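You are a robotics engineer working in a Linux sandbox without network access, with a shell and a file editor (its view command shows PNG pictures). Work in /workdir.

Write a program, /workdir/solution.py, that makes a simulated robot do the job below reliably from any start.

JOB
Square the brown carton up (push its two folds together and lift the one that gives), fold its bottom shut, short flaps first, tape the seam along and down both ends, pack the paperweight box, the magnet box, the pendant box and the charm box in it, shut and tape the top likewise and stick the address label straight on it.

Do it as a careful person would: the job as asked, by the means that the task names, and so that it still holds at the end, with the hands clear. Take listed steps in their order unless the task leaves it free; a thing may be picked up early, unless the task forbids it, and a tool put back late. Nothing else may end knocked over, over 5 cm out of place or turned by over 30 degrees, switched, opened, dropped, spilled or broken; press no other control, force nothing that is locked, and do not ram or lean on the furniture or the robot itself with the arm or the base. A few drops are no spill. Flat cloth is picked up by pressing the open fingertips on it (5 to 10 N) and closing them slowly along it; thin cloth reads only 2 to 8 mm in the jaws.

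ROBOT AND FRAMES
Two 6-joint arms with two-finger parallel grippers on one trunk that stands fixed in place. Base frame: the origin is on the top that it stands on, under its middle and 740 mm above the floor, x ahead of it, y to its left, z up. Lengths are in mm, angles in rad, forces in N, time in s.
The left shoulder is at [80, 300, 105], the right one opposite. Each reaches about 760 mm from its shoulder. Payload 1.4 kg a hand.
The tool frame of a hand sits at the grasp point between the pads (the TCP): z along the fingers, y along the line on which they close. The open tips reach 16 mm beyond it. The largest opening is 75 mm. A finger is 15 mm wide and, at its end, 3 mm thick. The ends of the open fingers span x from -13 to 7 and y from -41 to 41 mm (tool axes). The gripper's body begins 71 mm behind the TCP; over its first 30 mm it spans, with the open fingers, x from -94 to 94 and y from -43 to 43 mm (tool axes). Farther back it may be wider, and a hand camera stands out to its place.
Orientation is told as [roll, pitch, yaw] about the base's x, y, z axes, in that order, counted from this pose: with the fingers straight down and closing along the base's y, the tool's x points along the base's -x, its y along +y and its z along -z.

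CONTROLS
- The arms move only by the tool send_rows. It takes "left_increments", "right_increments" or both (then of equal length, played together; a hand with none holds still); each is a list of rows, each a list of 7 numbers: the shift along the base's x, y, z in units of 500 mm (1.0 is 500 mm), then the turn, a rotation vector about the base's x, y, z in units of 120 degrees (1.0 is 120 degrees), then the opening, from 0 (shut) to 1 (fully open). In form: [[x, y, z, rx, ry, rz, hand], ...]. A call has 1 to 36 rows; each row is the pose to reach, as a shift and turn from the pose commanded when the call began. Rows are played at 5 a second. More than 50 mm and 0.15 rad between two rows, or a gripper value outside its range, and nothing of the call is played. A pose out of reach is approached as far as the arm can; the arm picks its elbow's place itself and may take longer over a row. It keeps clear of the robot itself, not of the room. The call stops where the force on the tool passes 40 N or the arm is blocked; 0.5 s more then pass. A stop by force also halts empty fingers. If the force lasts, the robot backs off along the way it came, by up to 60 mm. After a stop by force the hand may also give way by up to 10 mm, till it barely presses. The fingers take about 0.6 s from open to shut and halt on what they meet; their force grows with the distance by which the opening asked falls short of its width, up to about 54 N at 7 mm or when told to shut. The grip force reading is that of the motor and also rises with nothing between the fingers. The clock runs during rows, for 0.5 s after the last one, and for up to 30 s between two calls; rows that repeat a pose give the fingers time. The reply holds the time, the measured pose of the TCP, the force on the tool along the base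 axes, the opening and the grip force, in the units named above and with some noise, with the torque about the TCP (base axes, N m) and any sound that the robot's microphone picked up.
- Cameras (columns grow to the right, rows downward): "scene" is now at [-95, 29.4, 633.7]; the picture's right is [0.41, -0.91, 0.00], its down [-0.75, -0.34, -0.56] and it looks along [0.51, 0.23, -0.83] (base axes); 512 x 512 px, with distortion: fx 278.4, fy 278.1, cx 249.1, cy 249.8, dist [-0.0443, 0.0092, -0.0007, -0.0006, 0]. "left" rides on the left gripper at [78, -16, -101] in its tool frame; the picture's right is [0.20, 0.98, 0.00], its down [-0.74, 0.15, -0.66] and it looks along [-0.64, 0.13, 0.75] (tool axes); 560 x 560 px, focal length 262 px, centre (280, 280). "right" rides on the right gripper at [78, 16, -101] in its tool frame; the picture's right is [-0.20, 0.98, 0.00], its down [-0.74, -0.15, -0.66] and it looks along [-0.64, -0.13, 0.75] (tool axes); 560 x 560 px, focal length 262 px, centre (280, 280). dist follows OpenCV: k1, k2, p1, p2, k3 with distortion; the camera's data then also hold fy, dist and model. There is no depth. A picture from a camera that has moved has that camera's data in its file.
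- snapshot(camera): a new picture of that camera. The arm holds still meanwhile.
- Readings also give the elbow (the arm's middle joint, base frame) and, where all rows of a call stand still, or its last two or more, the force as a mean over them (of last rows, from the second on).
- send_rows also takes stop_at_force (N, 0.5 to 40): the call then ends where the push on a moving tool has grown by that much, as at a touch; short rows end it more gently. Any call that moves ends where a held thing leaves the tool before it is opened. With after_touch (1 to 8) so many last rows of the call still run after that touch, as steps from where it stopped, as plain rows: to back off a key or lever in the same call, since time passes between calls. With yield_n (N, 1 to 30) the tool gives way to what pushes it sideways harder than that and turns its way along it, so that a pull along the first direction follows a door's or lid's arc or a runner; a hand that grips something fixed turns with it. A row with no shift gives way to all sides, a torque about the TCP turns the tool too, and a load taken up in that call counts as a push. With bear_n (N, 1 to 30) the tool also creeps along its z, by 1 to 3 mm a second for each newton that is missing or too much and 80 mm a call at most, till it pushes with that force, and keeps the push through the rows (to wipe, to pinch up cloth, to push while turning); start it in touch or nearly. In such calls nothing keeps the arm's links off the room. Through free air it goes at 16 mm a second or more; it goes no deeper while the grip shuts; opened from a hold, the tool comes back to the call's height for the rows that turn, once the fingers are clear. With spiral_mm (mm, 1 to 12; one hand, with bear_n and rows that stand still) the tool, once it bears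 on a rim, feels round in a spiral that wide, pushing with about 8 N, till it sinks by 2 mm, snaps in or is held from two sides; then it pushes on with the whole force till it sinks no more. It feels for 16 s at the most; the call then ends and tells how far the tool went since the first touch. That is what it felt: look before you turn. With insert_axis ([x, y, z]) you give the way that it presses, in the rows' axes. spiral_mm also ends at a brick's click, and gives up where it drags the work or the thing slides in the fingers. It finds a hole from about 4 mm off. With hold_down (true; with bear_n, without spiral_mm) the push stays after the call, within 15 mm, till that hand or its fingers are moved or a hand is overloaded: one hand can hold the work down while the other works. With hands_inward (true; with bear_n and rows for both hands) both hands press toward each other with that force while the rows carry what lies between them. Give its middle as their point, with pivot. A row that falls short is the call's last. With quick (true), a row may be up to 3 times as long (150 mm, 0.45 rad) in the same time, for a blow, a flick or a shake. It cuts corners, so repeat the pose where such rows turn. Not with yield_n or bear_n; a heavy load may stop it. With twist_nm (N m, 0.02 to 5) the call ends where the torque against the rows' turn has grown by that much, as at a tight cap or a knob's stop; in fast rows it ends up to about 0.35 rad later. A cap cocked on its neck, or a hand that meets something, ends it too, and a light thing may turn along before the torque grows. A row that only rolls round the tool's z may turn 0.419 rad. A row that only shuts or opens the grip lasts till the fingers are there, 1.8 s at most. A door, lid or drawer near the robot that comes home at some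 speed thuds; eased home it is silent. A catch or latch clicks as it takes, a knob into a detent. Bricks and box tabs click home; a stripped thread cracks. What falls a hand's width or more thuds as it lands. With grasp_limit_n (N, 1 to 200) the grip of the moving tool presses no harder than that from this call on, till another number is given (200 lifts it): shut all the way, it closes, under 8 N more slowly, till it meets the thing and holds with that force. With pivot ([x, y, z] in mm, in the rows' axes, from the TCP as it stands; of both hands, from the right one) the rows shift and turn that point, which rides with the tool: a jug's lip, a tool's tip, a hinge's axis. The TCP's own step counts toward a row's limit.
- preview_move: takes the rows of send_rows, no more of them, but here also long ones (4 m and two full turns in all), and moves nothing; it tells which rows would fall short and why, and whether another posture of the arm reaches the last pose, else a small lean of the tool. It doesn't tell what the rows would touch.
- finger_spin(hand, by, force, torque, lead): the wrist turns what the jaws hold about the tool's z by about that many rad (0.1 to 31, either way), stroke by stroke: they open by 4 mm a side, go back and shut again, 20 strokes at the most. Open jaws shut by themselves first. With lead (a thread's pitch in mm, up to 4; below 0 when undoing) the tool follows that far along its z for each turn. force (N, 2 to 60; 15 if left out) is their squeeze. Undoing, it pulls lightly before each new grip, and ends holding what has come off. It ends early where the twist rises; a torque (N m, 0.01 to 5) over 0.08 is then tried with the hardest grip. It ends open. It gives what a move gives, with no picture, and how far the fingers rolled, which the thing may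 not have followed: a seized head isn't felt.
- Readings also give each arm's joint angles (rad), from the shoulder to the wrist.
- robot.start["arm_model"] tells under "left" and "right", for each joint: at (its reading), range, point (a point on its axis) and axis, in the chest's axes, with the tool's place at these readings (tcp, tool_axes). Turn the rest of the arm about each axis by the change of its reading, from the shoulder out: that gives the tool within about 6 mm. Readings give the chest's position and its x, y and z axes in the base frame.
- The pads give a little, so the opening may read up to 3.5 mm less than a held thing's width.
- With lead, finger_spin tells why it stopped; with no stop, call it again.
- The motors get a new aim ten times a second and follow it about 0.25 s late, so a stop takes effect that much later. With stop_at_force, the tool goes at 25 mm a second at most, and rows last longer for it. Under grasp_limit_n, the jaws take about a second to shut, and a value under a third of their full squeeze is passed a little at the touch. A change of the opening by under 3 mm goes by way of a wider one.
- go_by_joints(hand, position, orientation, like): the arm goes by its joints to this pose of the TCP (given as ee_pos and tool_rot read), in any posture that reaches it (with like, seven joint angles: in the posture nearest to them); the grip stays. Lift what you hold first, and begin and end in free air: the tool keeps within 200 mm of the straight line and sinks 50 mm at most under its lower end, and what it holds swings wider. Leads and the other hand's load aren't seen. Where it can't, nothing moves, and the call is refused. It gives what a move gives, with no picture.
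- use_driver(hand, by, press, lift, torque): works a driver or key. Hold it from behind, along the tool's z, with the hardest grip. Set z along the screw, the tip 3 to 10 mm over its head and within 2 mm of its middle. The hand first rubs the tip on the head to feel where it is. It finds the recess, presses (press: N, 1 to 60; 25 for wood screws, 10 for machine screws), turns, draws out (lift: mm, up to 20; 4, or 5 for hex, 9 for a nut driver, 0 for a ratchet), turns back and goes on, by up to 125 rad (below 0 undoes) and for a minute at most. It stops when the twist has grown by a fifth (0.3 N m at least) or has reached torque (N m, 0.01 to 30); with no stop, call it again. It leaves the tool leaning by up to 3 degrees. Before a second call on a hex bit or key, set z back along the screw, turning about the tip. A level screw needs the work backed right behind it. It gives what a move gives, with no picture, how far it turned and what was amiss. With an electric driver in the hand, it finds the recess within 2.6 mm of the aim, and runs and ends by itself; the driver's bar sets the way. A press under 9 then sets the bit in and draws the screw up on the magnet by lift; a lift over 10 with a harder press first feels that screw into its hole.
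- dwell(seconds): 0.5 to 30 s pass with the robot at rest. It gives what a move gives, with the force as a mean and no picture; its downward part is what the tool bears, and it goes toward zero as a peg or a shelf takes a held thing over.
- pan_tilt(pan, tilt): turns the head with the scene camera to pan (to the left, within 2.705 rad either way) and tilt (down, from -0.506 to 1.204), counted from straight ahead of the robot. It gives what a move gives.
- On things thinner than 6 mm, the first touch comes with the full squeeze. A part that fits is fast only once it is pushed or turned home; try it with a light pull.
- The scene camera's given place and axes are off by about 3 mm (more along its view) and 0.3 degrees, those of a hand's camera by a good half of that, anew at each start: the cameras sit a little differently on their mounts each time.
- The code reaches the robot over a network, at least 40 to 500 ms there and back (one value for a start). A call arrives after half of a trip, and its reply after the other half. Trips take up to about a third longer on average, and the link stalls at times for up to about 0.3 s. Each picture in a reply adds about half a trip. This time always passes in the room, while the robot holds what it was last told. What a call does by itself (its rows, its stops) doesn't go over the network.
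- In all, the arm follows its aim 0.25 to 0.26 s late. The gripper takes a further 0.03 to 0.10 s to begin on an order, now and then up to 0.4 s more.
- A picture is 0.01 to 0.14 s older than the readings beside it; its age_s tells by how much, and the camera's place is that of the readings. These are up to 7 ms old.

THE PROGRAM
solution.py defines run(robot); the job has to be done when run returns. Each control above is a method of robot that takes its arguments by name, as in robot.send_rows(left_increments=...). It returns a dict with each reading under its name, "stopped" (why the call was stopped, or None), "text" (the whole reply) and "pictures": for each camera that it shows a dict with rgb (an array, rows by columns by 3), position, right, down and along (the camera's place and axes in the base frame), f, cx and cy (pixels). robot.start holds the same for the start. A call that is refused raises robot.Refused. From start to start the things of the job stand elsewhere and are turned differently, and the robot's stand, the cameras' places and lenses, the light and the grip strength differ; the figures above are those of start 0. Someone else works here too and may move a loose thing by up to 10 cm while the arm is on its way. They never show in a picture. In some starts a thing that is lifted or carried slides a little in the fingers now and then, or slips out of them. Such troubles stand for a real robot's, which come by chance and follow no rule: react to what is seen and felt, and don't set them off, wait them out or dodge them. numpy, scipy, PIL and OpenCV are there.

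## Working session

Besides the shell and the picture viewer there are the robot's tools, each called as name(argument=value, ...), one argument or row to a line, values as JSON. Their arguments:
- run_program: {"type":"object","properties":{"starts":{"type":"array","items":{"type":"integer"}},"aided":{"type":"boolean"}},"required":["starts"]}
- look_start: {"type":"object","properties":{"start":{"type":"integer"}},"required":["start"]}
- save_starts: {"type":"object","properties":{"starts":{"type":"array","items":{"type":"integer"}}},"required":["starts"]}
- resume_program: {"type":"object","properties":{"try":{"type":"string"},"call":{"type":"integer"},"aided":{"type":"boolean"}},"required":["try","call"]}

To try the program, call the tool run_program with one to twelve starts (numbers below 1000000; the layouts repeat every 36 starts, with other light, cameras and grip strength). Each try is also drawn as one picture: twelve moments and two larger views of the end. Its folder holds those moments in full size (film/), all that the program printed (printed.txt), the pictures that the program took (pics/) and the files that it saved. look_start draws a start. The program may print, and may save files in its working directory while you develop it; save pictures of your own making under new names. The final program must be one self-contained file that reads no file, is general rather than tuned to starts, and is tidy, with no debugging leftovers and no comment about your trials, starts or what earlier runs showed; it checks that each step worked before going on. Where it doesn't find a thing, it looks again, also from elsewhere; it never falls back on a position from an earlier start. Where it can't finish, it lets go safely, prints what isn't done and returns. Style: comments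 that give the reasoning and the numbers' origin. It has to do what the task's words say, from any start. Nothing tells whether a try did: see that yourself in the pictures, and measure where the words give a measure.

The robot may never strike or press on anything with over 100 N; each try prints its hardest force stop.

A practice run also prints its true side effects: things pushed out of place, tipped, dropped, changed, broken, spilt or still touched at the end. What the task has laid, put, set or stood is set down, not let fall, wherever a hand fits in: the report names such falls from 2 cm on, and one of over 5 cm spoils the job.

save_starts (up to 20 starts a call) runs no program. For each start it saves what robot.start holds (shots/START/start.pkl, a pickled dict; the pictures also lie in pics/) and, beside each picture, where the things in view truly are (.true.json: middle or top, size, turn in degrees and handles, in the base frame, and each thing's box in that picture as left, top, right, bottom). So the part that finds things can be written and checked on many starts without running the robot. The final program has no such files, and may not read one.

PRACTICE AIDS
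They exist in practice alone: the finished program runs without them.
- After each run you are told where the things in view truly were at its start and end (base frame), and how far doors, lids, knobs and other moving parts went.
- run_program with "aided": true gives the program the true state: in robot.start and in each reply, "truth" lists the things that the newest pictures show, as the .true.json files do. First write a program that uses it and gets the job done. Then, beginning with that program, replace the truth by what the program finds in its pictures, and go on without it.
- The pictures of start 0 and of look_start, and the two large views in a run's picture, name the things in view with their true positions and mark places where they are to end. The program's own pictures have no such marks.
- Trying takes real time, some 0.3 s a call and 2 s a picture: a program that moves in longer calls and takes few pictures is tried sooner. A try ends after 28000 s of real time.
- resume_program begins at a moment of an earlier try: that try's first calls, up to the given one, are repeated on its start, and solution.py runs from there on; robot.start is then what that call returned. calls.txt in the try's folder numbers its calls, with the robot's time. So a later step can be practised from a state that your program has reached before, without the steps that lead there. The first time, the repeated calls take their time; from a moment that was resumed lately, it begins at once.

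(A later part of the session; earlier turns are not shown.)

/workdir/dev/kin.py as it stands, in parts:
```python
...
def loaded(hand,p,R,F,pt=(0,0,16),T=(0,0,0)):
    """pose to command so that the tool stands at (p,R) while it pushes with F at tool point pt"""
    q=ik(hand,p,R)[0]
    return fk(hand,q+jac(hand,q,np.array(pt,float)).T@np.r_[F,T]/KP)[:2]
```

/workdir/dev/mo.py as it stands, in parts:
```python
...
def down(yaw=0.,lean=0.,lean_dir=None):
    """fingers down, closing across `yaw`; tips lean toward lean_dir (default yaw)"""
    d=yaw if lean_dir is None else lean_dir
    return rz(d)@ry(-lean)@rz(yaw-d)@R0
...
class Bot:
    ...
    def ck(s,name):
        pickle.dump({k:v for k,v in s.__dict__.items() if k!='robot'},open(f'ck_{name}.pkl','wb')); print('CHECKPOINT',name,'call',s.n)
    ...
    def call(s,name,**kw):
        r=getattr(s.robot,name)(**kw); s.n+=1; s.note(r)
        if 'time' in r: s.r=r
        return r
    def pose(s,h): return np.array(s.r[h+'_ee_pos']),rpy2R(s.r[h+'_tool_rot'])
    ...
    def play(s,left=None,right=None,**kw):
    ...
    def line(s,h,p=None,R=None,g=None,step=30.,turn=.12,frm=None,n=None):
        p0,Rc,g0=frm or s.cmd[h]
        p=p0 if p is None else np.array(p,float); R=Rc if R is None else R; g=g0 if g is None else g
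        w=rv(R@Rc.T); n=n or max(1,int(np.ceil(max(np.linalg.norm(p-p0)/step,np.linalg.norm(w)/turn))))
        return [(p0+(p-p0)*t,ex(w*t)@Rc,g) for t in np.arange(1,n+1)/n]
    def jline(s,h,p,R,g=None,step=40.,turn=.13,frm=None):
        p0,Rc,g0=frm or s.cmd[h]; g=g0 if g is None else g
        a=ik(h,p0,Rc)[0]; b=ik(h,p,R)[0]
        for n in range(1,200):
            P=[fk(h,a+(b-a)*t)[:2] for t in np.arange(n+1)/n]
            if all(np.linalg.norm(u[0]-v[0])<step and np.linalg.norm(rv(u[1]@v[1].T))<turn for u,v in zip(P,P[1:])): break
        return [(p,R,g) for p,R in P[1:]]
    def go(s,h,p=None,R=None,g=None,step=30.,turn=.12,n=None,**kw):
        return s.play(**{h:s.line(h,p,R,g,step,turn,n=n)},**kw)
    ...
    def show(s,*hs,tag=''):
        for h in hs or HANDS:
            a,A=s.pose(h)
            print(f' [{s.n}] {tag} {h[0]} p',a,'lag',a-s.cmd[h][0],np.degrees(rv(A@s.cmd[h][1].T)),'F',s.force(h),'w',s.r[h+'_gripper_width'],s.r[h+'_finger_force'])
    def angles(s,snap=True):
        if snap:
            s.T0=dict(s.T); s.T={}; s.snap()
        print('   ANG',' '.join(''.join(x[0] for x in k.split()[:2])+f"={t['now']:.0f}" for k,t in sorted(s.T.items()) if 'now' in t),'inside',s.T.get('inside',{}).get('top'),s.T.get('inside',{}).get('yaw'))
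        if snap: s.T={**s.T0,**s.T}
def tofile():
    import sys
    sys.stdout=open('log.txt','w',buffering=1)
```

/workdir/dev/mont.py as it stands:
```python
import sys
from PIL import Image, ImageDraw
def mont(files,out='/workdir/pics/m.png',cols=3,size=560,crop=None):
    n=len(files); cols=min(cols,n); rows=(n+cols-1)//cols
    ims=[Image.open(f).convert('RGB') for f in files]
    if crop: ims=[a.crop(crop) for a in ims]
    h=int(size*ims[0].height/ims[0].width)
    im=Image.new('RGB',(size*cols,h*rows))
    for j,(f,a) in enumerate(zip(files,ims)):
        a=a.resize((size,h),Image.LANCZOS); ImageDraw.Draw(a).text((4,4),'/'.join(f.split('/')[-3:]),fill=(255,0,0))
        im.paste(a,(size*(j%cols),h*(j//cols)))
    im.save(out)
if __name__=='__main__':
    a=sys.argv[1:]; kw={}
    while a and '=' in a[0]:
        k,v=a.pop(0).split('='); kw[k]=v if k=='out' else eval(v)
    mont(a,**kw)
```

View /workdir/pics/m.png

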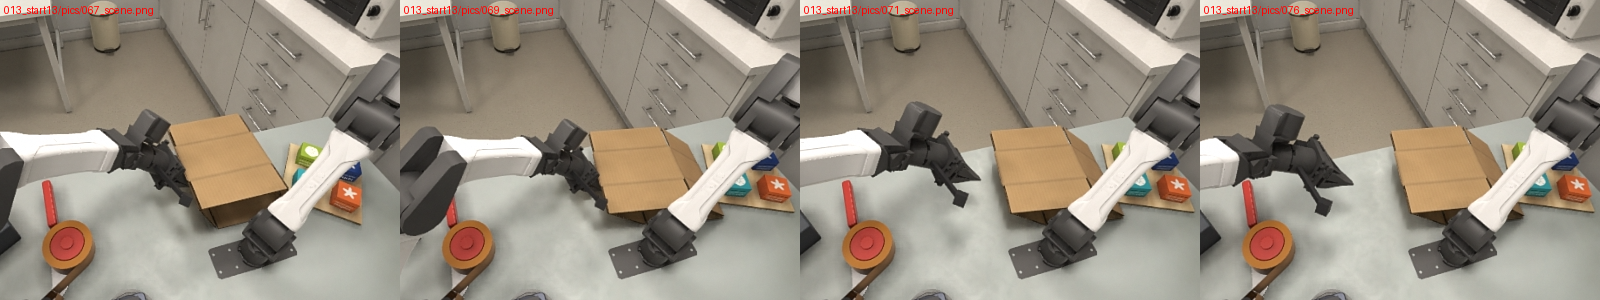

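```bash
cd /workdir; ls; ls runs; cat dev/kin.py; cat dev/mo.py; cat dev/cam.py; cat dev/log; cat dev/lastpics.py; cat solution.py; nproc; free -g
```

```text
dev
pics
runs
shots
solution.py
start0
tab.py
003_start0
004_start13
005_start13
006_start13
007_start13
008_start13
009_start13
010_start13
011_start13
012_start13
013_start13
import numpy as np
from scipy.spatial.transform import Rotation as Rot
R0=np.diag([-1.,1.,-1.])
def rpy2R(r): return Rot.from_euler('xyz',r).as_matrix()@R0
def R2rpy(R): return Rot.from_matrix(R@R0.T).as_euler('xyz')
def rx(a): return Rot.from_rotvec([a,0,0]).as_matrix()
def ry(a): return Rot.from_rotvec([0,a,0]).as_matrix()
def rz(a): return Rot.from_rotvec([0,0,a]).as_matrix()
def unit(v): v=np.asarray(v,float); return v/np.linalg.norm(v)
def frame(z,x):
    z=unit(z); x=unit(np.asarray(x,float)-z*np.dot(x,z)); return np.column_stack([x,np.cross(z,x),z])
BASE={'left':np.array([60.,300.,105.]),'right':np.array([60.,-300.,105.])}
LO=np.array([-2.583,-1.536,0.035,-1.536,-1.536,-2.059]); HI=np.array([2.583,2.059,3.054,1.536,1.536,2.059])
L1,L2,BEND=264.,252.2,0.2402
def fk(hand,q):
    """q: yaw(+left), shoulder, elbow, wrist pitch, wrist yaw, roll"""
    A=rz(q[0]); s=BASE[hand]+A@[20,0,0]
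    e=s+A@ry(q[1])@[0,0,L1]; w=e+A@ry(q[1]+q[2]-BEND)@[0,0,L2]
    H=A@ry(q[1]+q[2]+q[3]); W=w+H@[0,0,74.]
    R=H@rx(q[4])@rz(q[5])
    return W+R@[44.,0,166.2],R,(s,e,w,W)
def ik(hand,p,R):
    W=np.asarray(p)-R@[44.,0,166.2]; d=W-BASE[hand]
    q0=np.arctan2(d[1],d[0]); M=rz(-q0)@R
    pitch=np.arctan2(M[0,2],M[2,2])%(2*np.pi)
    if pitch>1.75*np.pi: pitch-=2*np.pi
    q4=np.arcsin(np.clip(-M[1,2],-1,1)); q5=np.arctan2(M[1,0],M[1,1])
    r=np.hypot(d[0],d[1])-20-74*np.sin(pitch); h=d[2]-74*np.cos(pitch)
    D=np.hypot(r,h); c=(D*D-L1*L1-L2*L2)/(2*L1*L2)
    b=np.arccos(np.clip(c,-1,1))
    q1=np.arctan2(r,h)-np.arctan2(L2*np.sin(b),L1+L2*np.cos(b))
    q=np.array([q0,q1,b+BEND,pitch-q1-b-BEND,q4,q5])
    m=min(np.min(q-LO),np.min(HI-q),(L1+L2-D)/100)
    return q,m
def readq(hand,j):
    s=-1 if hand=='left' else 1
    return np.array([s*j[0],j[1],j[3],j[4],s*(j[5]-np.pi/2),-s*j[6]*-1])
if __name__=='__main__':
    import pickle
    for i in (0,1,3,13):
      s=pickle.load(open(f'/workdir/shots/{i}/start.pkl','rb'))
      for h in BASE:
        p=np.array(s[h+'_ee_pos']);R=rpy2R(s[h+'_tool_rot'])
        print(h,np.round(ik(h,p,R)[0],3),s[h+'_joint angles'],p,np.round(fk(h,ik(h,p,R)[0])[0],1))
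KP=np.array([80.,80,80,10,10,10])
def jac(hand,q,pt=(0,0,0)):
    p,R,_=fk(hand,q); J=np.zeros((6,6)); a=p+R@pt
    for i in range(6):
        d=np.zeros(6); d[i]=1e-5; p2,R2,_=fk(hand,q+d)
        J[:3,i]=(p2+R2@pt-a)/1e-5/1000; J[3:,i]=Rot.from_matrix(R2@R.T).as_rotvec()/1e-5
    return J
def loaded(hand,p,R,F,pt=(0,0,16),T=(0,0,0)):
    """pose to command so that the tool stands at (p,R) while it pushes with F at tool point pt"""
    q=ik(hand,p,R)[0]
    return fk(hand,q+jac(hand,q,np.array(pt,float)).T@np.r_[F,T]/KP)[:2]
import os,pickle,json,numpy as np
from kin import *
np.set_printoptions(precision=1,suppress=True,linewidth=200)
HANDS=('left','right')
def rv(R): return Rot.from_matrix(R).as_rotvec()
def ex(v): return Rot.from_rotvec(v).as_matrix()
def down(yaw=0.,lean=0.,lean_dir=None):
    """fingers down, closing across `yaw`; tips lean toward lean_dir (default yaw)"""
    d=yaw if lean_dir is None else lean_dir
    return rz(d)@ry(-lean)@rz(yaw-d)@R0
def bearing(hand,p): return np.arctan2(p[1]-BASE[hand][1],p[0]-BASE[hand][0])
class Bot:
    def __init__(s,robot,resume=None):
        s.robot=robot; s.r=robot.start; s.n=0; s.T={}; s.v={}
        if resume:
            st=pickle.load(open(f'/workdir/runs/{resume[0]}/ck_{resume[1]}.pkl','rb')); s.__dict__.update(st)
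        else:
            s.cmd={h:(*s.pose(h),1.) for h in HANDS}
        s.note(robot.start)
    def ck(s,name):
        pickle.dump({k:v for k,v in s.__dict__.items() if k!='robot'},open(f'ck_{name}.pkl','wb')); print('CHECKPOINT',name,'call',s.n)
    def note(s,r):
        for t in r.get('truth',[]) or []: s.T[t['name'].replace('brown carton ','')]=t
    def call(s,name,**kw):
        r=getattr(s.robot,name)(**kw); s.n+=1; s.note(r)
        if 'time' in r: s.r=r
        return r
    def pose(s,h): return np.array(s.r[h+'_ee_pos']),rpy2R(s.r[h+'_tool_rot'])
    def force(s,h): return np.array(s.r[h+'_ft_force'])
    def snap(s,c='scene'): return s.call('snapshot',camera=c)['pictures'][c]
    def play(s,left=None,right=None,**kw):
        P={h:list(p) for h,p in (('left',left),('right',right)) if p}
        n=max(len(p) for p in P.values())
        for h in P: P[h]+=[P[h][-1]]*(n-len(P[h]))
        for h in P:
            m=[ik(h,p,R)[1] for p,R,g in P[h]]
            if min(m)<0: i=int(np.argmin(m)); print('!! IK',h,i,n,P[h][i][0],np.round(ik(h,*P[h][i][:2])[0],2).tolist(),round(min(m),2))
        for i in range(0,n,36):
            a={}
            for h in P:
                p0,Rc,_=s.cmd[h]
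                a[h+'_increments']=[[*map(float,(p-p0)/500),*map(float,rv(R@Rc.T)/(2*np.pi/3)),float(g)] for p,R,g in P[h][i:i+36]]
            r=s.call('send_rows',**a,**kw)
            for h in P: s.cmd[h]=P[h][min(i+35,n-1)]
            extra=[l for l in r['text'].split('\n') if not l.startswith(('time','left_','right_','chest','head pan','left joints','right joints','stops so'))]
            extra=[l for l in extra if 'changed by as much' not in l]
            if extra: print('  >>',s.n,' | '.join(extra)[:400])
            if r['stopped'] or 'now the measured' in r['text']:
                for h in P: s.cmd[h]=(*s.pose(h),s.cmd[h][2])
                return r
        return r
    def line(s,h,p=None,R=None,g=None,step=30.,turn=.12,frm=None,n=None):
        p0,Rc,g0=frm or s.cmd[h]
        p=p0 if p is None else np.array(p,float); R=Rc if R is None else R; g=g0 if g is None else g
        w=rv(R@Rc.T); n=n or max(1,int(np.ceil(max(np.linalg.norm(p-p0)/step,np.linalg.norm(w)/turn))))
        return [(p0+(p-p0)*t,ex(w*t)@Rc,g) for t in np.arange(1,n+1)/n]
    def jline(s,h,p,R,g=None,step=40.,turn=.13,frm=None):
        p0,Rc,g0=frm or s.cmd[h]; g=g0 if g is None else g
        a=ik(h,p0,Rc)[0]; b=ik(h,p,R)[0]
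        for n in range(1,200):
            P=[fk(h,a+(b-a)*t)[:2] for t in np.arange(n+1)/n]
            if all(np.linalg.norm(u[0]-v[0])<step and np.linalg.norm(rv(u[1]@v[1].T))<turn for u,v in zip(P,P[1:])): break
        return [(p,R,g) for p,R in P[1:]]
    def go(s,h,p=None,R=None,g=None,step=30.,turn=.12,n=None,**kw):
        return s.play(**{h:s.line(h,p,R,g,step,turn,n=n)},**kw)
    def jgo(s,h,p,R,g=None,**kw): return s.play(**{h:s.jline(h,np.array(p,float),R,g,**kw)})
    def grip(s,h,g,**kw): return s.play(**{h:[(*s.cmd[h][:2],g)]*3},**kw)
    def settle(s,h,p,R,k=2):
        for _ in range(k):
            a,A=s.pose(h); c,C,g=s.cmd[h]
            s.go(h,c+(p-a),ex(rv(R@A.T))@C)
    def show(s,*hs,tag=''):
        for h in hs or HANDS:
            a,A=s.pose(h)
            print(f' [{s.n}] {tag} {h[0]} p',a,'lag',a-s.cmd[h][0],np.degrees(rv(A@s.cmd[h][1].T)),'F',s.force(h),'w',s.r[h+'_gripper_width'],s.r[h+'_finger_force'])
    def angles(s,snap=True):
        if snap:
            s.T0=dict(s.T); s.T={}; s.snap()
        print('   ANG',' '.join(''.join(x[0] for x in k.split()[:2])+f"={t['now']:.0f}" for k,t in sorted(s.T.items()) if 'now' in t),'inside',s.T.get('inside',{}).get('top'),s.T.get('inside',{}).get('yaw'))
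        if snap: s.T={**s.T0,**s.T}
def tofile():
    import sys
    sys.stdout=open('log.txt','w',buffering=1)
import json,numpy as np,cv2
from PIL import Image
def load(f):
    f=f.replace('.png','')
    c=json.load(open(f+'.json')); c['rgb']=np.array(Image.open(f+'.png').convert('RGB')); return c
def project(c,P):
    d=np.asarray(P,float)-np.array(c['position']); z=d@np.array(c['along'])
    x=d@np.array(c['right'])/z; y=d@np.array(c['down'])/z
    if 'dist' in c:
        k1,k2,p1,p2,k3=c['dist']; r=x*x+y*y; g=1+k1*r+k2*r*r+k3*r**3
        x,y=x*g+2*p1*x*y+p2*(r+2*x*x),y*g+p1*(r+2*y*y)+2*p2*x*y
    u=np.stack([c['cx']+c['f']*x,c['cy']+c.get('fy',c['f'])*y],-1)
    u[z<=0]=-1e4
    return u
def rect(c,o,ex,ey,xr,yr,s=3,grid=10):
    xs=np.arange(xr[0],xr[1],1/s); ys=np.arange(yr[1],yr[0],-1/s)
    X,Y=np.meshgrid(xs,ys); P=np.array(o)+X[...,None]*np.array(ex)+Y[...,None]*np.array(ey)
    u=project(c,P).astype(np.float32)
    im=cv2.remap(c['rgb'],u[...,0],u[...,1],cv2.INTER_CUBIC)
    if grid:
        ov=im.copy()
        for x in np.arange(np.ceil(xr[0]/grid)*grid,xr[1],grid):
            i=int((x-xr[0])*s); cv2.line(ov,(i,0),(i,im.shape[0]),(0,0,255) if x%(5*grid)==0 else (0,200,200),1)
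            if x%(5*grid)==0: cv2.putText(im,str(int(x)),(i+2,12),0,.45,(255,0,0),1); cv2.putText(ov,str(int(x)),(i+2,12),0,.45,(255,0,0),1)
        for y in np.arange(np.ceil(yr[0]/grid)*grid,yr[1],grid):
            i=int((yr[1]-y)*s); cv2.line(ov,(0,i),(im.shape[1],i),(0,0,255) if y%(5*grid)==0 else (0,200,200),1)
            if y%(5*grid)==0: cv2.putText(im,str(int(y)),(2,i-2),0,.45,(255,0,0),1); cv2.putText(ov,str(int(y)),(2,i-2),0,.45,(255,0,0),1)
        im=cv2.addWeighted(im,.7,ov,.3,0)
    return im
#!/bin/bash
d=$(ls -d /workdir/runs/* | tail -1); echo $d $(date +%H:%M); cat $d/log.txt | cut -c1-${1:-200}
import sys,glob,os
sys.path.insert(0,'/workdir/dev')
from mont import mont
# usage: lastpics.py run# sel [kw]; sel: python slice or list over non-start pictures, optional cam=
a=sys.argv[1:]; d=sorted(glob.glob('/workdir/runs/*'))[-1] if a[0]=='-' else glob.glob(f'/workdir/runs/{int(a[0]):03d}_*')[0]
kw={k:v for k,v in (x.split('=') for x in a[2:])}; cam=kw.pop('cam','')
f=[x for x in sorted(glob.glob(d+f'/pics/*{cam}.png')) if not os.path.basename(x).startswith('000')]
sel=eval('f['+a[1]+']') if ':' in a[1] else [f[int(i)] for i in a[1].split(',')]
mont(sel,**{k:(v if k=='out' else eval(v)) for k,v in kw.items()}); print(len(f),[os.path.basename(x) for x in sel])
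import sys; sys.path.insert(0,'/workdir/dev')
from mo import *
def run(robot):
    tofile()
    b=Bot(robot,('011_start13','up'))
    a=np.radians(94); u=np.array([np.cos(a),np.sin(a),0]); up=np.array([0,0,1.])
    pl,R=b.pose('left'); 
    def at(t): t=np.radians(t); return pl+142*(np.cos(t)*u+(np.sin(t)-1)*up)
    def cmd(t,f=5): t_=np.radians(t); return (*loaded('left',at(t),R,-f*(np.cos(t_)*u+np.sin(t_)*up)+2.5*(-np.sin(t_)*u+np.cos(t_)*up)),0)
    b.go('left',*cmd(90)[:2],n=4)
    b.play(right=b.line('right',b.pose('right')[0]+[0,-25,30],down(0))); b.play(right=b.jline('right',np.array([200,-640,120.]),down(-1.1)))
    b.angles()
    b.play(left=[cmd(t) for t in np.arange(90,121,5)]); b.show('left'); b.angles()
    b.ck('120')
    b.play(left=[cmd(t) for t in np.arange(120,146,5)]); b.show('left'); b.angles()
    b.ck('145')
    b.play(left=[cmd(t,2) for t in np.arange(140,85,-5)]); b.show('left'); b.angles()
    b.go('left',b.pose('left')[0]+u*60+up*30); b.angles()
    b.call('dwell',seconds=5); b.angles()
    b.ck('free')
2
               total        used        free      shared  buff/cache   available
Mem:               3           0           3           0           0           3
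Swap:              0           0           0
```

View /workdir/start0/pics/000_scene.png

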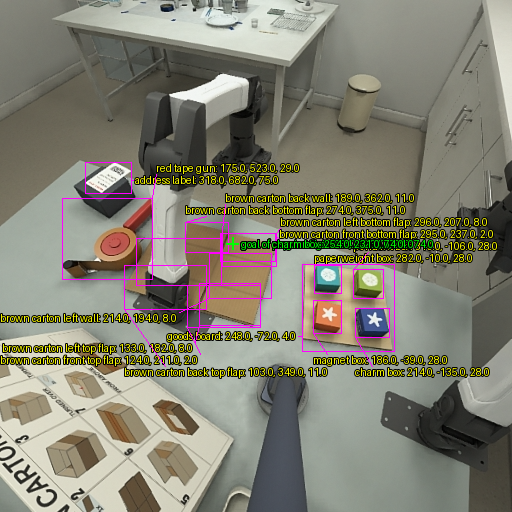

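```bash
cd /workdir; ls runs/011_start13 runs/011_start13/pics runs/011_start13/film; cat runs/011_start13/log.txt | cut -c1-220 | tail -30; cat runs/013_start13/log.txt | cut -c1-220; cat shots/13/pics/000_scene.true.json | head -c 6000
```

```text
runs/011_start13:
calls.txt
ck_free.pkl
ck_up.pkl
film
film.png
log.txt
pics
printed.txt
solution.py

runs/011_start13/film:
00_9s.png
01_20s.png
02_25s.png
03_37s.png
04_42s.png
05_47s.png
06_50s.png
07_54s.png
08_56s.png
09_61s.png
10_67s.png
11_67s.png

runs/011_start13/pics:
042_scene.json
042_scene.png
044_scene.json
044_scene.png
046_scene.json
046_scene.png
048_scene.json
048_scene.png
050_scene.json
050_scene.png
052_scene.json
052_scene.png
054_scene.json
054_scene.png
055_left.json
055_left.png
056_right.json
056_right.png
058_scene.json
058_scene.png
061_scene.json
061_scene.png
!! IK right 0 5 [ 242.7 -322.2   76.1] [-0.62, 0.48, 1.95, 1.58, -0.73, -0.78] -0.04
 [33]  l p [232.4 -31.8  40.1] lag [-10.3  32.3 -34.3] [9.6 4.6 1.2] F [-3.8 10.4  0.8] w 0.0 38.2
 [33]  r p [ 256.5 -388.9   19.9] lag [  9.  -32.8 -20.3] [-8.9 -6.   2. ] F [ 3.2 -8.9  6. ] w 0.1 38.3
   ANG bb=0 bt=0 bw=172 fb=0 ft=0 lb=0 lt=0 lw=8 rb=-0 rt=-0 rw=8 inside [292.0, -283.0, 76.0] 94.0
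 [35] 25 l p [231.3 -32.   49. ] lag [ -6.5  25.6 -38. ] [9.6 3.8 1.3] F [ 0.1  3.4 -1.5] w 0.0 38.7
 [35] 25 r p [ 256.1 -389.4   19.5] lag [  4.3 -18.6 -10.6] [-5.4 -4.   0.9] F [ 1.8 -5.6  8.4] w 0.1 38.1
   ANG bb=0 bt=0 bw=173 fb=0 ft=0 lb=0 lt=0 lw=7 rb=-0 rt=-0 rw=7 inside [291.0, -285.0, 79.0] 94.0
 [37] 40 l p [227.6 -35.   63.3] lag [ -9.1  35.6 -45.5] [11.6  5.2  1.5] F [-2.9  9.6 -2.1] w 0.0 38.3
 [37] 40 r p [ 255.8 -390.5   19.2] lag [  1.6 -12.   -6.3] [-3.8 -3.   0.5] F [ 2.  -5.4  9.8] w 0.1 39.0
   ANG bb=0 bt=0 bw=173 fb=0 ft=0 lb=0 lt=0 lw=7 rb=-0 rt=-0 rw=7 inside [290.0, -288.0, 83.0] 95.0
 [39] 60 l p [228.8 -75.4 112. ] lag [ -9.7  30.6 -23.3] [8.2 5.7 0.5] F [-1.6 10.6  4.2] w 0.0 38.6
 [39] 60 r p [ 256.  -392.6   18.2] lag [  1.2 -12.2  -6.2] [-3.9 -2.8  0.7] F [ 2.6 -3.7  7.5] w 0.1 38.2
   ANG bb=0 bt=0 bw=130 fb=0 ft=0 lb=0 lt=0 lw=50 rb=-0 rt=-0 rw=50 inside [289.0, -282.0, 74.0] 95.0
 [41] 75 l p [ 237.7 -123.   140.5] lag [-2.6 15.2 -5. ] [3.4 2.7 0. ] F [-2.1  8.   3.6] w 0.0 38.6
 [41] 75 r p [ 256.  -392.7   18.1] lag [  0.6 -10.3  -5.2] [-3.6 -2.7  0.5] F [ 2.5 -4.1  8.2] w 0.1 38.3
   ANG bb=0 bt=2 bw=108 fb=0 ft=0 lb=0 lt=0 lw=72 rb=-0 rt=-0 rw=72 inside [290.0, -281.0, 74.0] 95.0
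 [43] 90 l p [ 242.6 -162.2  147.5] lag [-0.1 12.  -0.5] [2.3 2.  0.3] F [-1.2  5.5  2.3] w 0.0 38.9
 [43] 90 r p [ 256.  -392.7   18.1] lag [  0.6 -10.3  -5.2] [-3.6 -2.7  0.5] F [ 2.4 -3.4  7.7] w 0.1 39.0
   ANG bt=2 bw=90 fb=0 ft=0 lb=0 lt=0 lw=90 rb=-0 rt=-0 rw=90 inside [290.0, -280.0, 75.0] 94.0
CHECKPOINT up call 46
   ANG bb=0 bt=1 bw=118 ft=0 lb=0 lt=0 lw=62 rb=-0 rt=-0 rw=62 inside None None
   ANG bb=0 bt=1 bw=119 ft=0 lb=0 lt=0 lw=61 rb=-0 rt=-0 rw=61 inside None None
CHECKPOINT free call 50
   ANG bb=0 bt=0 bw=126 ft=0 lw=54 rb=-0 rt=-0 rw=54 inside [292.0, -323.0, 78.0] 95.0
 [51]  l p [ 241.9 -196.9   62.5] lag [ -0.4  15.8 -15.4] [4.9 2.5 0.8] F [-1.9  6.6 -0.4] w 0.0 38.8
   ANG bb=0 bt=0 bw=116 ft=0 lt=-0 lw=64 rb=-0 rt=-0 rw=64 inside [298.0, -345.0, 74.0] 89.0
CHECKPOINT 120 call 52
 [53]  l p [ 244.7 -238.    20.6] lag [  0.2  13.4 -10.7] [4.1 2.4 0.4] F [-2.   5.7  1.4] w 0.0 38.6
   ANG bb=0 bt=0 bw=142 lb=0 lw=38 rb=-0 rt=-0 rw=38 inside [268.0, -443.0, 75.0] 80.0
CHECKPOINT 145 call 54
 [55]  l p [ 241.1 -154.   115.3] lag [ -1.4   8.4 -23.2] [5.6 2.8 1.1] F [ 2.9 -4.5  0.1] w 0.0 38.7
   ANG bt=0 bw=140 lb=0 lt=-0 lw=40 rb=-0 rt=-0 rw=40 inside [267.0, -442.0, 75.0] 80.0
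   ANG bt=0 bw=140 lb=0 lt=-0 lw=40 rt=-0 rw=40 inside [267.0, -442.0, 75.0] 80.0
   ANG bt=0 bw=140 lb=0 lt=-0 lw=40 rt=-0 rw=40 inside [267.0, -442.0, 75.0] 80.0
CHECKPOINT free call 60
{"time_s": 0.0, "things": [{"name": "brown carton", "centre": [247.0, -187.0, 2.0], "size": [200.0, 101.0, 4.0], "yaw": 98.0, "tilt": 0, "foot_top_z": [0.0, 4.0]}, {"name": "paperweight box", "centre": [182.0, -502.0, 28.0], "size": [54.0, 54.0, 40.0], "yaw": -129.0, "tilt": 0, "foot_top_z": [8.0, 48.0], "box": [387, 268, 416, 298]}, {"name": "brown carton inside", "top": [292.0, -181.0, 74.0], "size": [188.0, 128.0], "yaw": 98.0}, {"name": "magnet box", "centre": [115.0, -576.0, 28.0], "size": [54.0, 54.0, 40.0], "yaw": -137.0, "tilt": 0, "foot_top_z": [8.0, 48.0], "box": [426, 281, 459, 315]}, {"name": "pendant box", "centre": [257.0, -568.0, 28.0], "size": [54.0, 54.0, 40.0], "yaw": -134.0, "tilt": 0, "foot_top_z": [8.0, 48.0], "box": [393, 242, 421, 270]}, {"name": "charm box", "centre": [190.0, -643.0, 28.0], "size": [54.0, 54.0, 40.0], "yaw": -126.0, "tilt": 0, "foot_top_z": [8.0, 48.0], "box": [430, 255, 459, 283]}, {"name": "address label", "centre": [277.0, 312.0, 75.0], "size": [76.0, 114.0, 0.0], "yaw": 121.0, "tilt": 0, "foot_top_z": [75.0, 76.0], "box": [41, 292, 95, 349]}, {"name": "brown carton left bottom flap", "centre": [333.0, -205.0, 8.0], "handles": [[357.0, -179.0, 9.0]], "moves": "turns", "axis": [-0.14, 0.99, 0.03], "pivot": [298.0, -210.0, 8.0], "now": 0.0, "shut_open": [90.0, 0.0], "box": [250, 251, 303, 284]}, {"name": "label feeder", "centre": [254.0, 299.0, 38.0], "size": [120.0, 118.0, 75.0], "yaw": 121.0, "tilt": 0, "foot_top_z": [0.0, 75.0], "box": [38, 296, 122, 375]}, {"name": "brown carton front bottom flap", "centre": [333.0, -175.0, 2.0], "handles":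 [[364.0, -203.0, 2.0]], "moves": "turns", "axis": [0.14, -0.99, 0.0], "pivot": [298.0, -180.0, 2.0], "now": 0.0, "shut_open": [90.0, 0.0], "box": [248, 251, 291, 284]}, {"name": "brown carton left wall", "centre": [252.0, -217.0, 8.0], "moves": "turns", "axis": [0.99, 0.14, 0.0], "pivot": [242.0, -148.0, 9.0], "now": 2.0, "shut_open": [90.0, 0.0], "box": [260, 269, 323, 314]}, {"name": "brown carton left top flap", "centre": [170.0, -229.0, 8.0], "handles": [[143.0, -233.0, 8.0]], "moves": "turns", "axis": [0.14, -0.99, -0.03], "pivot": [205.0, -224.0, 8.0], "now": 0.0, "shut_open": [90.0, 0.0], "box": [276, 296, 337, 339]}, {"name": "brown carton front top flap", "centre": [162.0, -199.0, 2.0], "handles": [[135.0, -203.0, 2.0]], "moves": "turns", "axis": [-0.14, 0.99, 0.0], "pivot": [197.0, -194.0, 2.0], "now": 0.0, "shut_open": [90.0, 0.0], "box": [266, 316, 338, 352]}, {"name": "red tape gun", "centre": [208.0, 115.0, 29.0], "size": [307.0, 125.0, 58.0], "yaw": -175.0, "tilt": 0, "foot_top_z": [0.0, 58.0], "handles": [[299.0, 140.0, 29.0]], "box": [138, 280, 197, 416]}, {"name": "brown carton back bottom flap", "centre": [313.0, -37.0, 11.0], "handles": [[335.0, -1.0, 11.0]], "moves": "turns", "axis": [-0.14, 0.99, 0.0], "pivot": [278.0, -42.0, 11.0], "now": 0.0, "shut_open": [90.0, 0.0], "box": [180, 265, 258, 310]}, {"name": "brown carton back wall", "centre": [228.0, -49.0, 11.0], "moves": "turns", "axis": [0.99, 0.14, 0.0], "pivot": [213.0, 50.0, 9.0], "now": 178.0, "shut_open": [90.0, 0.0], "box": [185, 283, 276, 348]}]}
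```

```bash
cd /workdir; cat dev/mont.py; python dev/lastpics.py 11 -1 size=900 cols=1
```

```text
import sys
from PIL import Image, ImageDraw
def mont(files,out='/workdir/pics/m.png',cols=3,size=560,crop=None):
    n=len(files); cols=min(cols,n); rows=(n+cols-1)//cols
    ims=[Image.open(f).convert('RGB') for f in files]
    if crop: ims=[a.crop(crop) for a in ims]
    h=int(size*ims[0].height/ims[0].width)
    im=Image.new('RGB',(size*cols,h*rows))
    for j,(f,a) in enumerate(zip(files,ims)):
        a=a.resize((size,h),Image.LANCZOS); ImageDraw.Draw(a).text((4,4),'/'.join(f.split('/')[-3:]),fill=(255,0,0))
        im.paste(a,(size*(j%cols),h*(j//cols)))
    im.save(out)
if __name__=='__main__':
    a=sys.argv[1:]; kw={}
    while a and '=' in a[0]:
        k,v=a.pop(0).split('='); kw[k]=v if k=='out' else eval(v)
    mont(a,**kw)
11 ['061_scene.png']
```

```bash
cd /workdir; python dev/mont.py size=500 cols=3 runs/011_start13/pics/054_scene.png runs/011_start13/pics/055_left.png runs/011_start13/pics/056_right.png runs/011_start13/film/07_54s.png runs/011_start13/film/09_61s.png runs/011_start13/film/11_67s.png
```

```text
(no output)
```

View /workdir/pics/m.png

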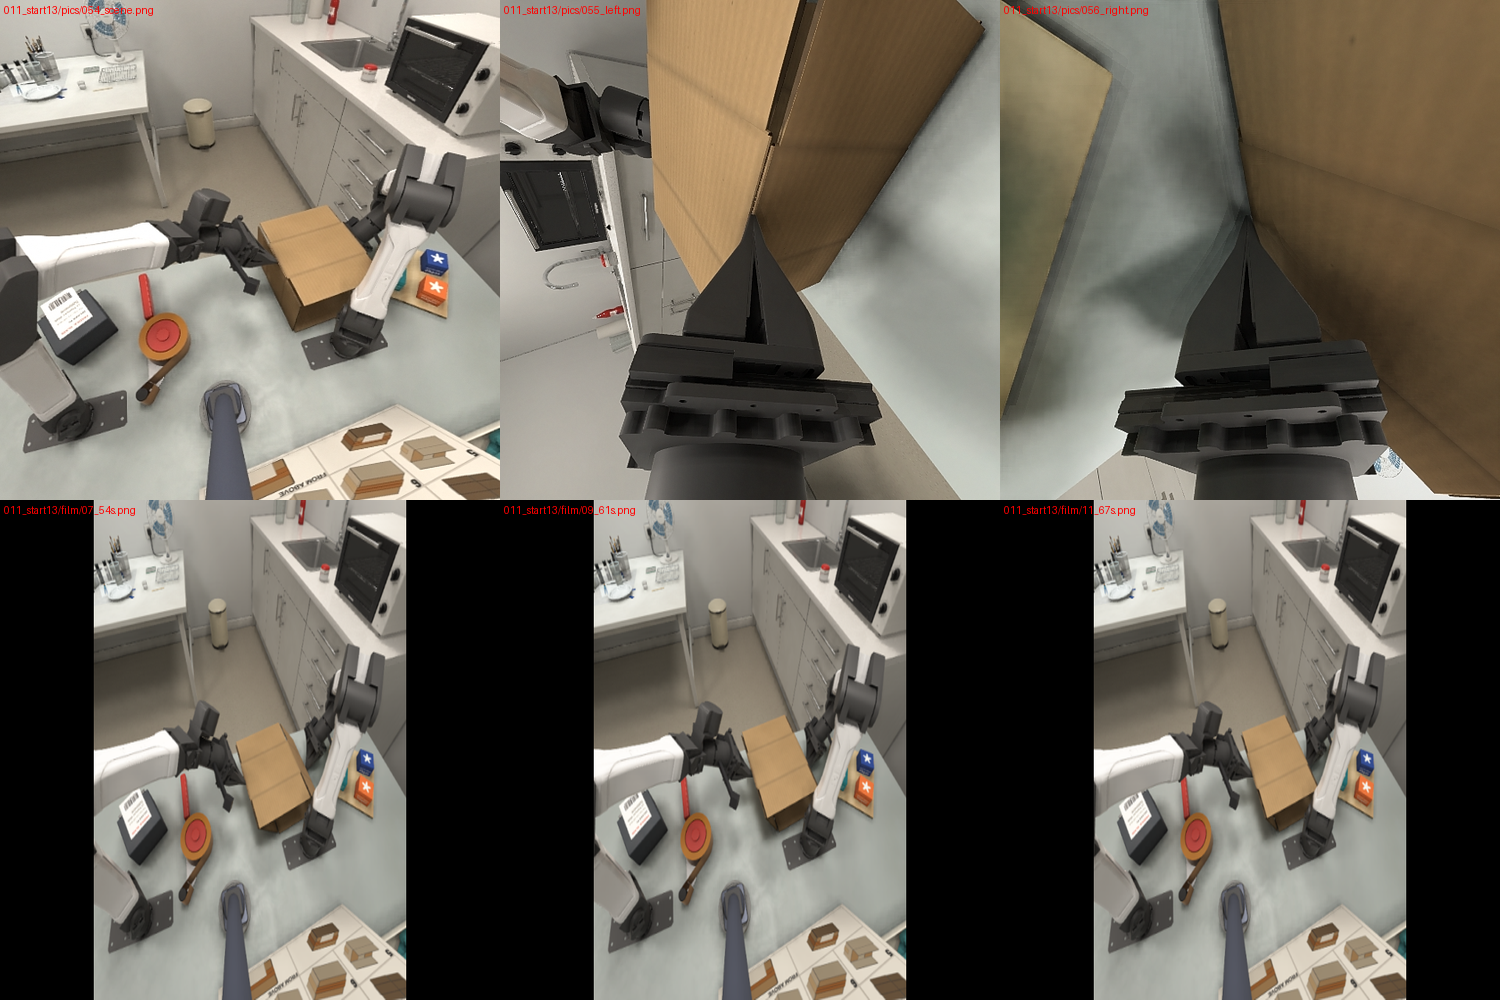

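```bash
cd /workdir; cat > solution.py <<'E'
import sys; sys.path.insert(0,'/workdir/dev')
from mo import *
def run(robot):
    tofile()
    b=Bot(robot,('011_start13','up'))
    a=np.radians(94); u=np.array([np.cos(a),np.sin(a),0]); up=np.array([0,0,1.])
    pl,R=b.pose('left'); pl=pl-up*2
    def at(t): t=np.radians(t); return pl+142*(np.cos(t)*u+(np.sin(t)-1)*up)
    def cmd(t,fz=10,fu=4): return (*loaded('left',at(t),R,-fz*up-fu*u),0)
    b.go('left',*cmd(90)[:2],n=4); b.show('left'); b.angles()
    b.play(left=[cmd(t) for t in (94,98,102)]); b.show(); b.angles()
    b.ck('102')
    b.play(right=b.line('right',b.pose('right')[0]+[0,-25,30],down(0))); b.play(right=b.jline('right',np.array([200,-640,120.]),down(-1.1)))
    b.show('left'); b.angles()
    b.play(left=[cmd(t,8,3) for t in np.arange(105,121,5)]); b.show('left'); b.angles()
    b.ck('120')
    b.play(left=[cmd(t,6,2) for t in np.arange(120,146,5)]); b.show('left'); b.angles()
    b.ck('145')
    b.play(left=[cmd(t,3,0) for t in np.arange(140,95,-5)]); b.show('left'); b.angles()
    b.go('left',b.pose('left')[0]+u*60+up*30); b.angles()
    b.call('dwell',seconds=5); b.angles()
    b.ck('free')
E
```

```text
(no output)
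```

resume_program(
  try="011_start13",
  call=46,
  aided=true,
)

```text
start 13: the program ran to its end; ended at 83 s after 17 calls; force stops 0; side effects: order goods was pushed out of place; order carton back top is still touched; picture: runs/014_start13/film.png
truly, at the start (base frame, mm): brown carton middle [247.0, -187.0, 2.0], turned 98.0 degrees; paperweight box middle [182.0, -502.0, 28.0], turned -129.0 degrees; brown carton inside top [292.0, -181.0, 74.0], turned 98.0 degrees; magnet box middle [115.0, -576.0, 28.0], turned -137.0 degrees; pendant box middle [257.0, -568.0, 28.0], turned -134.0 degrees; charm box middle [190.0, -643.0, 28.0], turned -126.0 degrees; address label middle [277.0, 312.0, 75.0], turned 121.0 degrees; brown carton left bottom flap middle [333.0, -205.0, 8.0], turned to 0.0 degrees (shut 90.0, open 0.0); label feeder middle [254.0, 299.0, 38.0], turned 121.0 degrees; brown carton front bottom flap middle [333.0, -175.0, 2.0], turned to 0.0 degrees (shut 90.0, open 0.0); brown carton left wall middle [252.0, -217.0, 8.0], turned to 2.0 degrees (shut 90.0, open 0.0); brown carton left top flap middle [170.0, -229.0, 8.0], turned to 0.0 degrees (shut 90.0, open 0.0); brown carton front top flap middle [162.0, -199.0, 2.0], turned to 0.0 degrees (shut 90.0, open 0.0); red tape gun middle [208.0, 115.0, 29.0], turned -175.0 degrees; brown carton back bottom flap middle [313.0, -37.0, 11.0], turned to 0.0 degrees (shut 90.0, open 0.0); brown carton back wall middle [228.0, -49.0, 11.0], turned to 178.0 degrees (shut 90.0, open 0.0)
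truly, at the end (base frame, mm): brown carton middle [227.0, -438.0, 6.0], turned 84.0 degrees; paperweight box middle [160.0, -577.0, 28.0], turned -114.0 degrees; brown carton inside top [273.0, -440.0, 77.0], turned 84.0 degrees; magnet box middle [115.0, -666.0, 28.0], turned -122.0 degrees; pendant box middle [249.0, -622.0, 28.0], turned -119.0 degrees; charm box middle [204.0, -711.0, 28.0], turned -111.0 degrees; address label middle [277.0, 312.0, 75.0], turned 121.0 degrees; goods board middle [182.0, -645.0, 4.0], turned -117.0 degrees; brown carton left wall middle [224.0, -487.0, 59.0], turned to 43.2 degrees (shut 90.0, open 0.0); brown carton right wall middle [243.0, -285.0, 50.0], turned to 43.2 degrees (shut 90.0, open 0.0); brown carton right top flap middle [161.0, -277.0, 51.0], turned to -0.1 degrees (shut 90.0, open 0.0); brown carton left top flap middle [142.0, -479.0, 60.0], turned to 0.0 degrees (shut 90.0, open 0.0); brown carton left bottom flap middle [306.0, -495.0, 57.0], turned to 0.0 degrees (shut 90.0, open 0.0); brown carton right bottom flap middle [325.0, -293.0, 48.0], turned to -0.1 degrees (shut 90.0, open 0.0); brown carton back wall middle [239.0, -334.0, 102.0], turned to 136.8 degrees (shut 90.0, open 0.0); brown carton back top flap middle [153.0, -325.0, 105.0], turned to -1.1 degrees (shut 90.0, open 0.0)
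truly, parts that move: brown carton left bottom flap turns from 90 (shut) to 0 (open) degrees: 0 at the start, 0 to 0 on the way, 0 at the end; brown carton front bottom flap turns from 90 (shut) to 0 (open) degrees: 0 at the start, 0 to 0 on the way, 0 at the end; brown carton left wall turns from 90 (shut) to 0 (open) degrees: 2 at the start, 2 to 90.2 on the way, 43.2 at the end; brown carton left top flap turns from 90 (shut) to 0 (open) degrees: 0 at the start, 0 to 0 on the way, 0 at the end; brown carton front top flap turns from 90 (shut) to 0 (open) degrees: 0 at the start, 0 to 0.2 on the way, 0.2 at the end; brown carton back bottom flap turns from 90 (shut) to 0 (open) degrees: 0 at the start, 0 to 0.1 on the way, 0.1 at the end; brown carton back wall turns from 90 (shut) to 0 (open) degrees: 178 at the start, 89.8 to 178 on the way, 136.8 at the end; brown carton right wall turns from 90 (shut) to 0 (open) degrees: 89.6 at the start, 43.2 to 90.2 on the way, 43.2 at the end
```

```bash
cd /workdir; dev/log
```

```text
/workdir/runs/014_start13 19:03
 [47]  l p [ 243.6 -161.3  143.3] lag [  8.7 -22.5  63.6] [-10.7  -3.   -1.5] F [-3.7  6.5 11.6] w 0.0 38.1
   ANG bb=0 bt=1 bw=90 ft=0 lb=0 lt=0 lw=90 rb=-0 rt=-0 rw=90 inside None None
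  >> 49 the right upper arm leant on something, up to 6 N
 [49]  l p [ 235.  -152.1   49.1] lag [ -1.9  15.  -22.9] [5.3 3.8 1.2] F [-1.9  6.5 -0.4] w 0.0 39.1
 [49]  r p [ 256.  -392.9   18.2] lag [  0.6 -10.5  -5.1] [-3.6 -2.7  0.5] F [ 1.7 -4.9  7.7] w 0.1 38.8
   ANG bb=0 bt=1 bw=107 ft=0 lb=0 lt=0 lw=73 rb=-0 rt=-0 rw=73 inside None None
CHECKPOINT 102 call 50
 [52]  l p [ 235.3 -152.7   49.6] lag [ -1.6  14.4 -22.4] [5.3 3.5 1.2] F [-0.8  3.  -1.5] w 0.0 38.5
   ANG bb=0 bt=1 bw=126 ft=0 lt=0 lw=54 rb=-0 rt=-0 rw=54 inside None None
 [54]  l p [ 241.9 -199.    57.8] lag [ 0.7 13.  -6.4] [3.5 2.2 0.7] F [-1.8  6.8  2.9] w 0.0 38.6
   ANG bb=0 bt=1 bw=118 ft=0 lb=0 lw=62 rb=-0 rt=-0 rw=62 inside [286.0, -350.0, 74.0] 92.0
CHECKPOINT 120 call 55
 [56]  l p [ 246.5 -249.2   24.5] lag [ 1.1 11.  -9. ] [3.4 2.3 0.9] F [-0.7  2.8 -0.2] w 0.0 38.6
   ANG bb=0 bt=-1 bw=136 lt=0 lw=44 rb=-0 rt=-0 rw=44 inside [273.0, -440.0, 78.0] 84.0
CHECKPOINT 145 call 57
 [58]  l p [ 240.7 -170.8   96.5] lag [ -1.3   7.  -22.1] [5.1 2.5 1.2] F [ 2.2 -2.9 -0.2] w 0.0 38.8
   ANG bb=0 bt=-1 bw=137 lt=0 lw=43 rb=-0 rt=-0 rw=43 inside [273.0, -440.0, 77.0] 85.0
   ANG bt=-1 bw=137 lb=0 lt=0 lw=43 rb=-0 rt=-0 rw=43 inside [273.0, -440.0, 77.0] 84.0
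   ANG bt=-1 bw=137 lb=0 lt=0 lw=43 rb=-0 rt=-0 rw=43 inside [273.0, -440.0, 77.0] 84.0
CHECKPOINT free call 63
```

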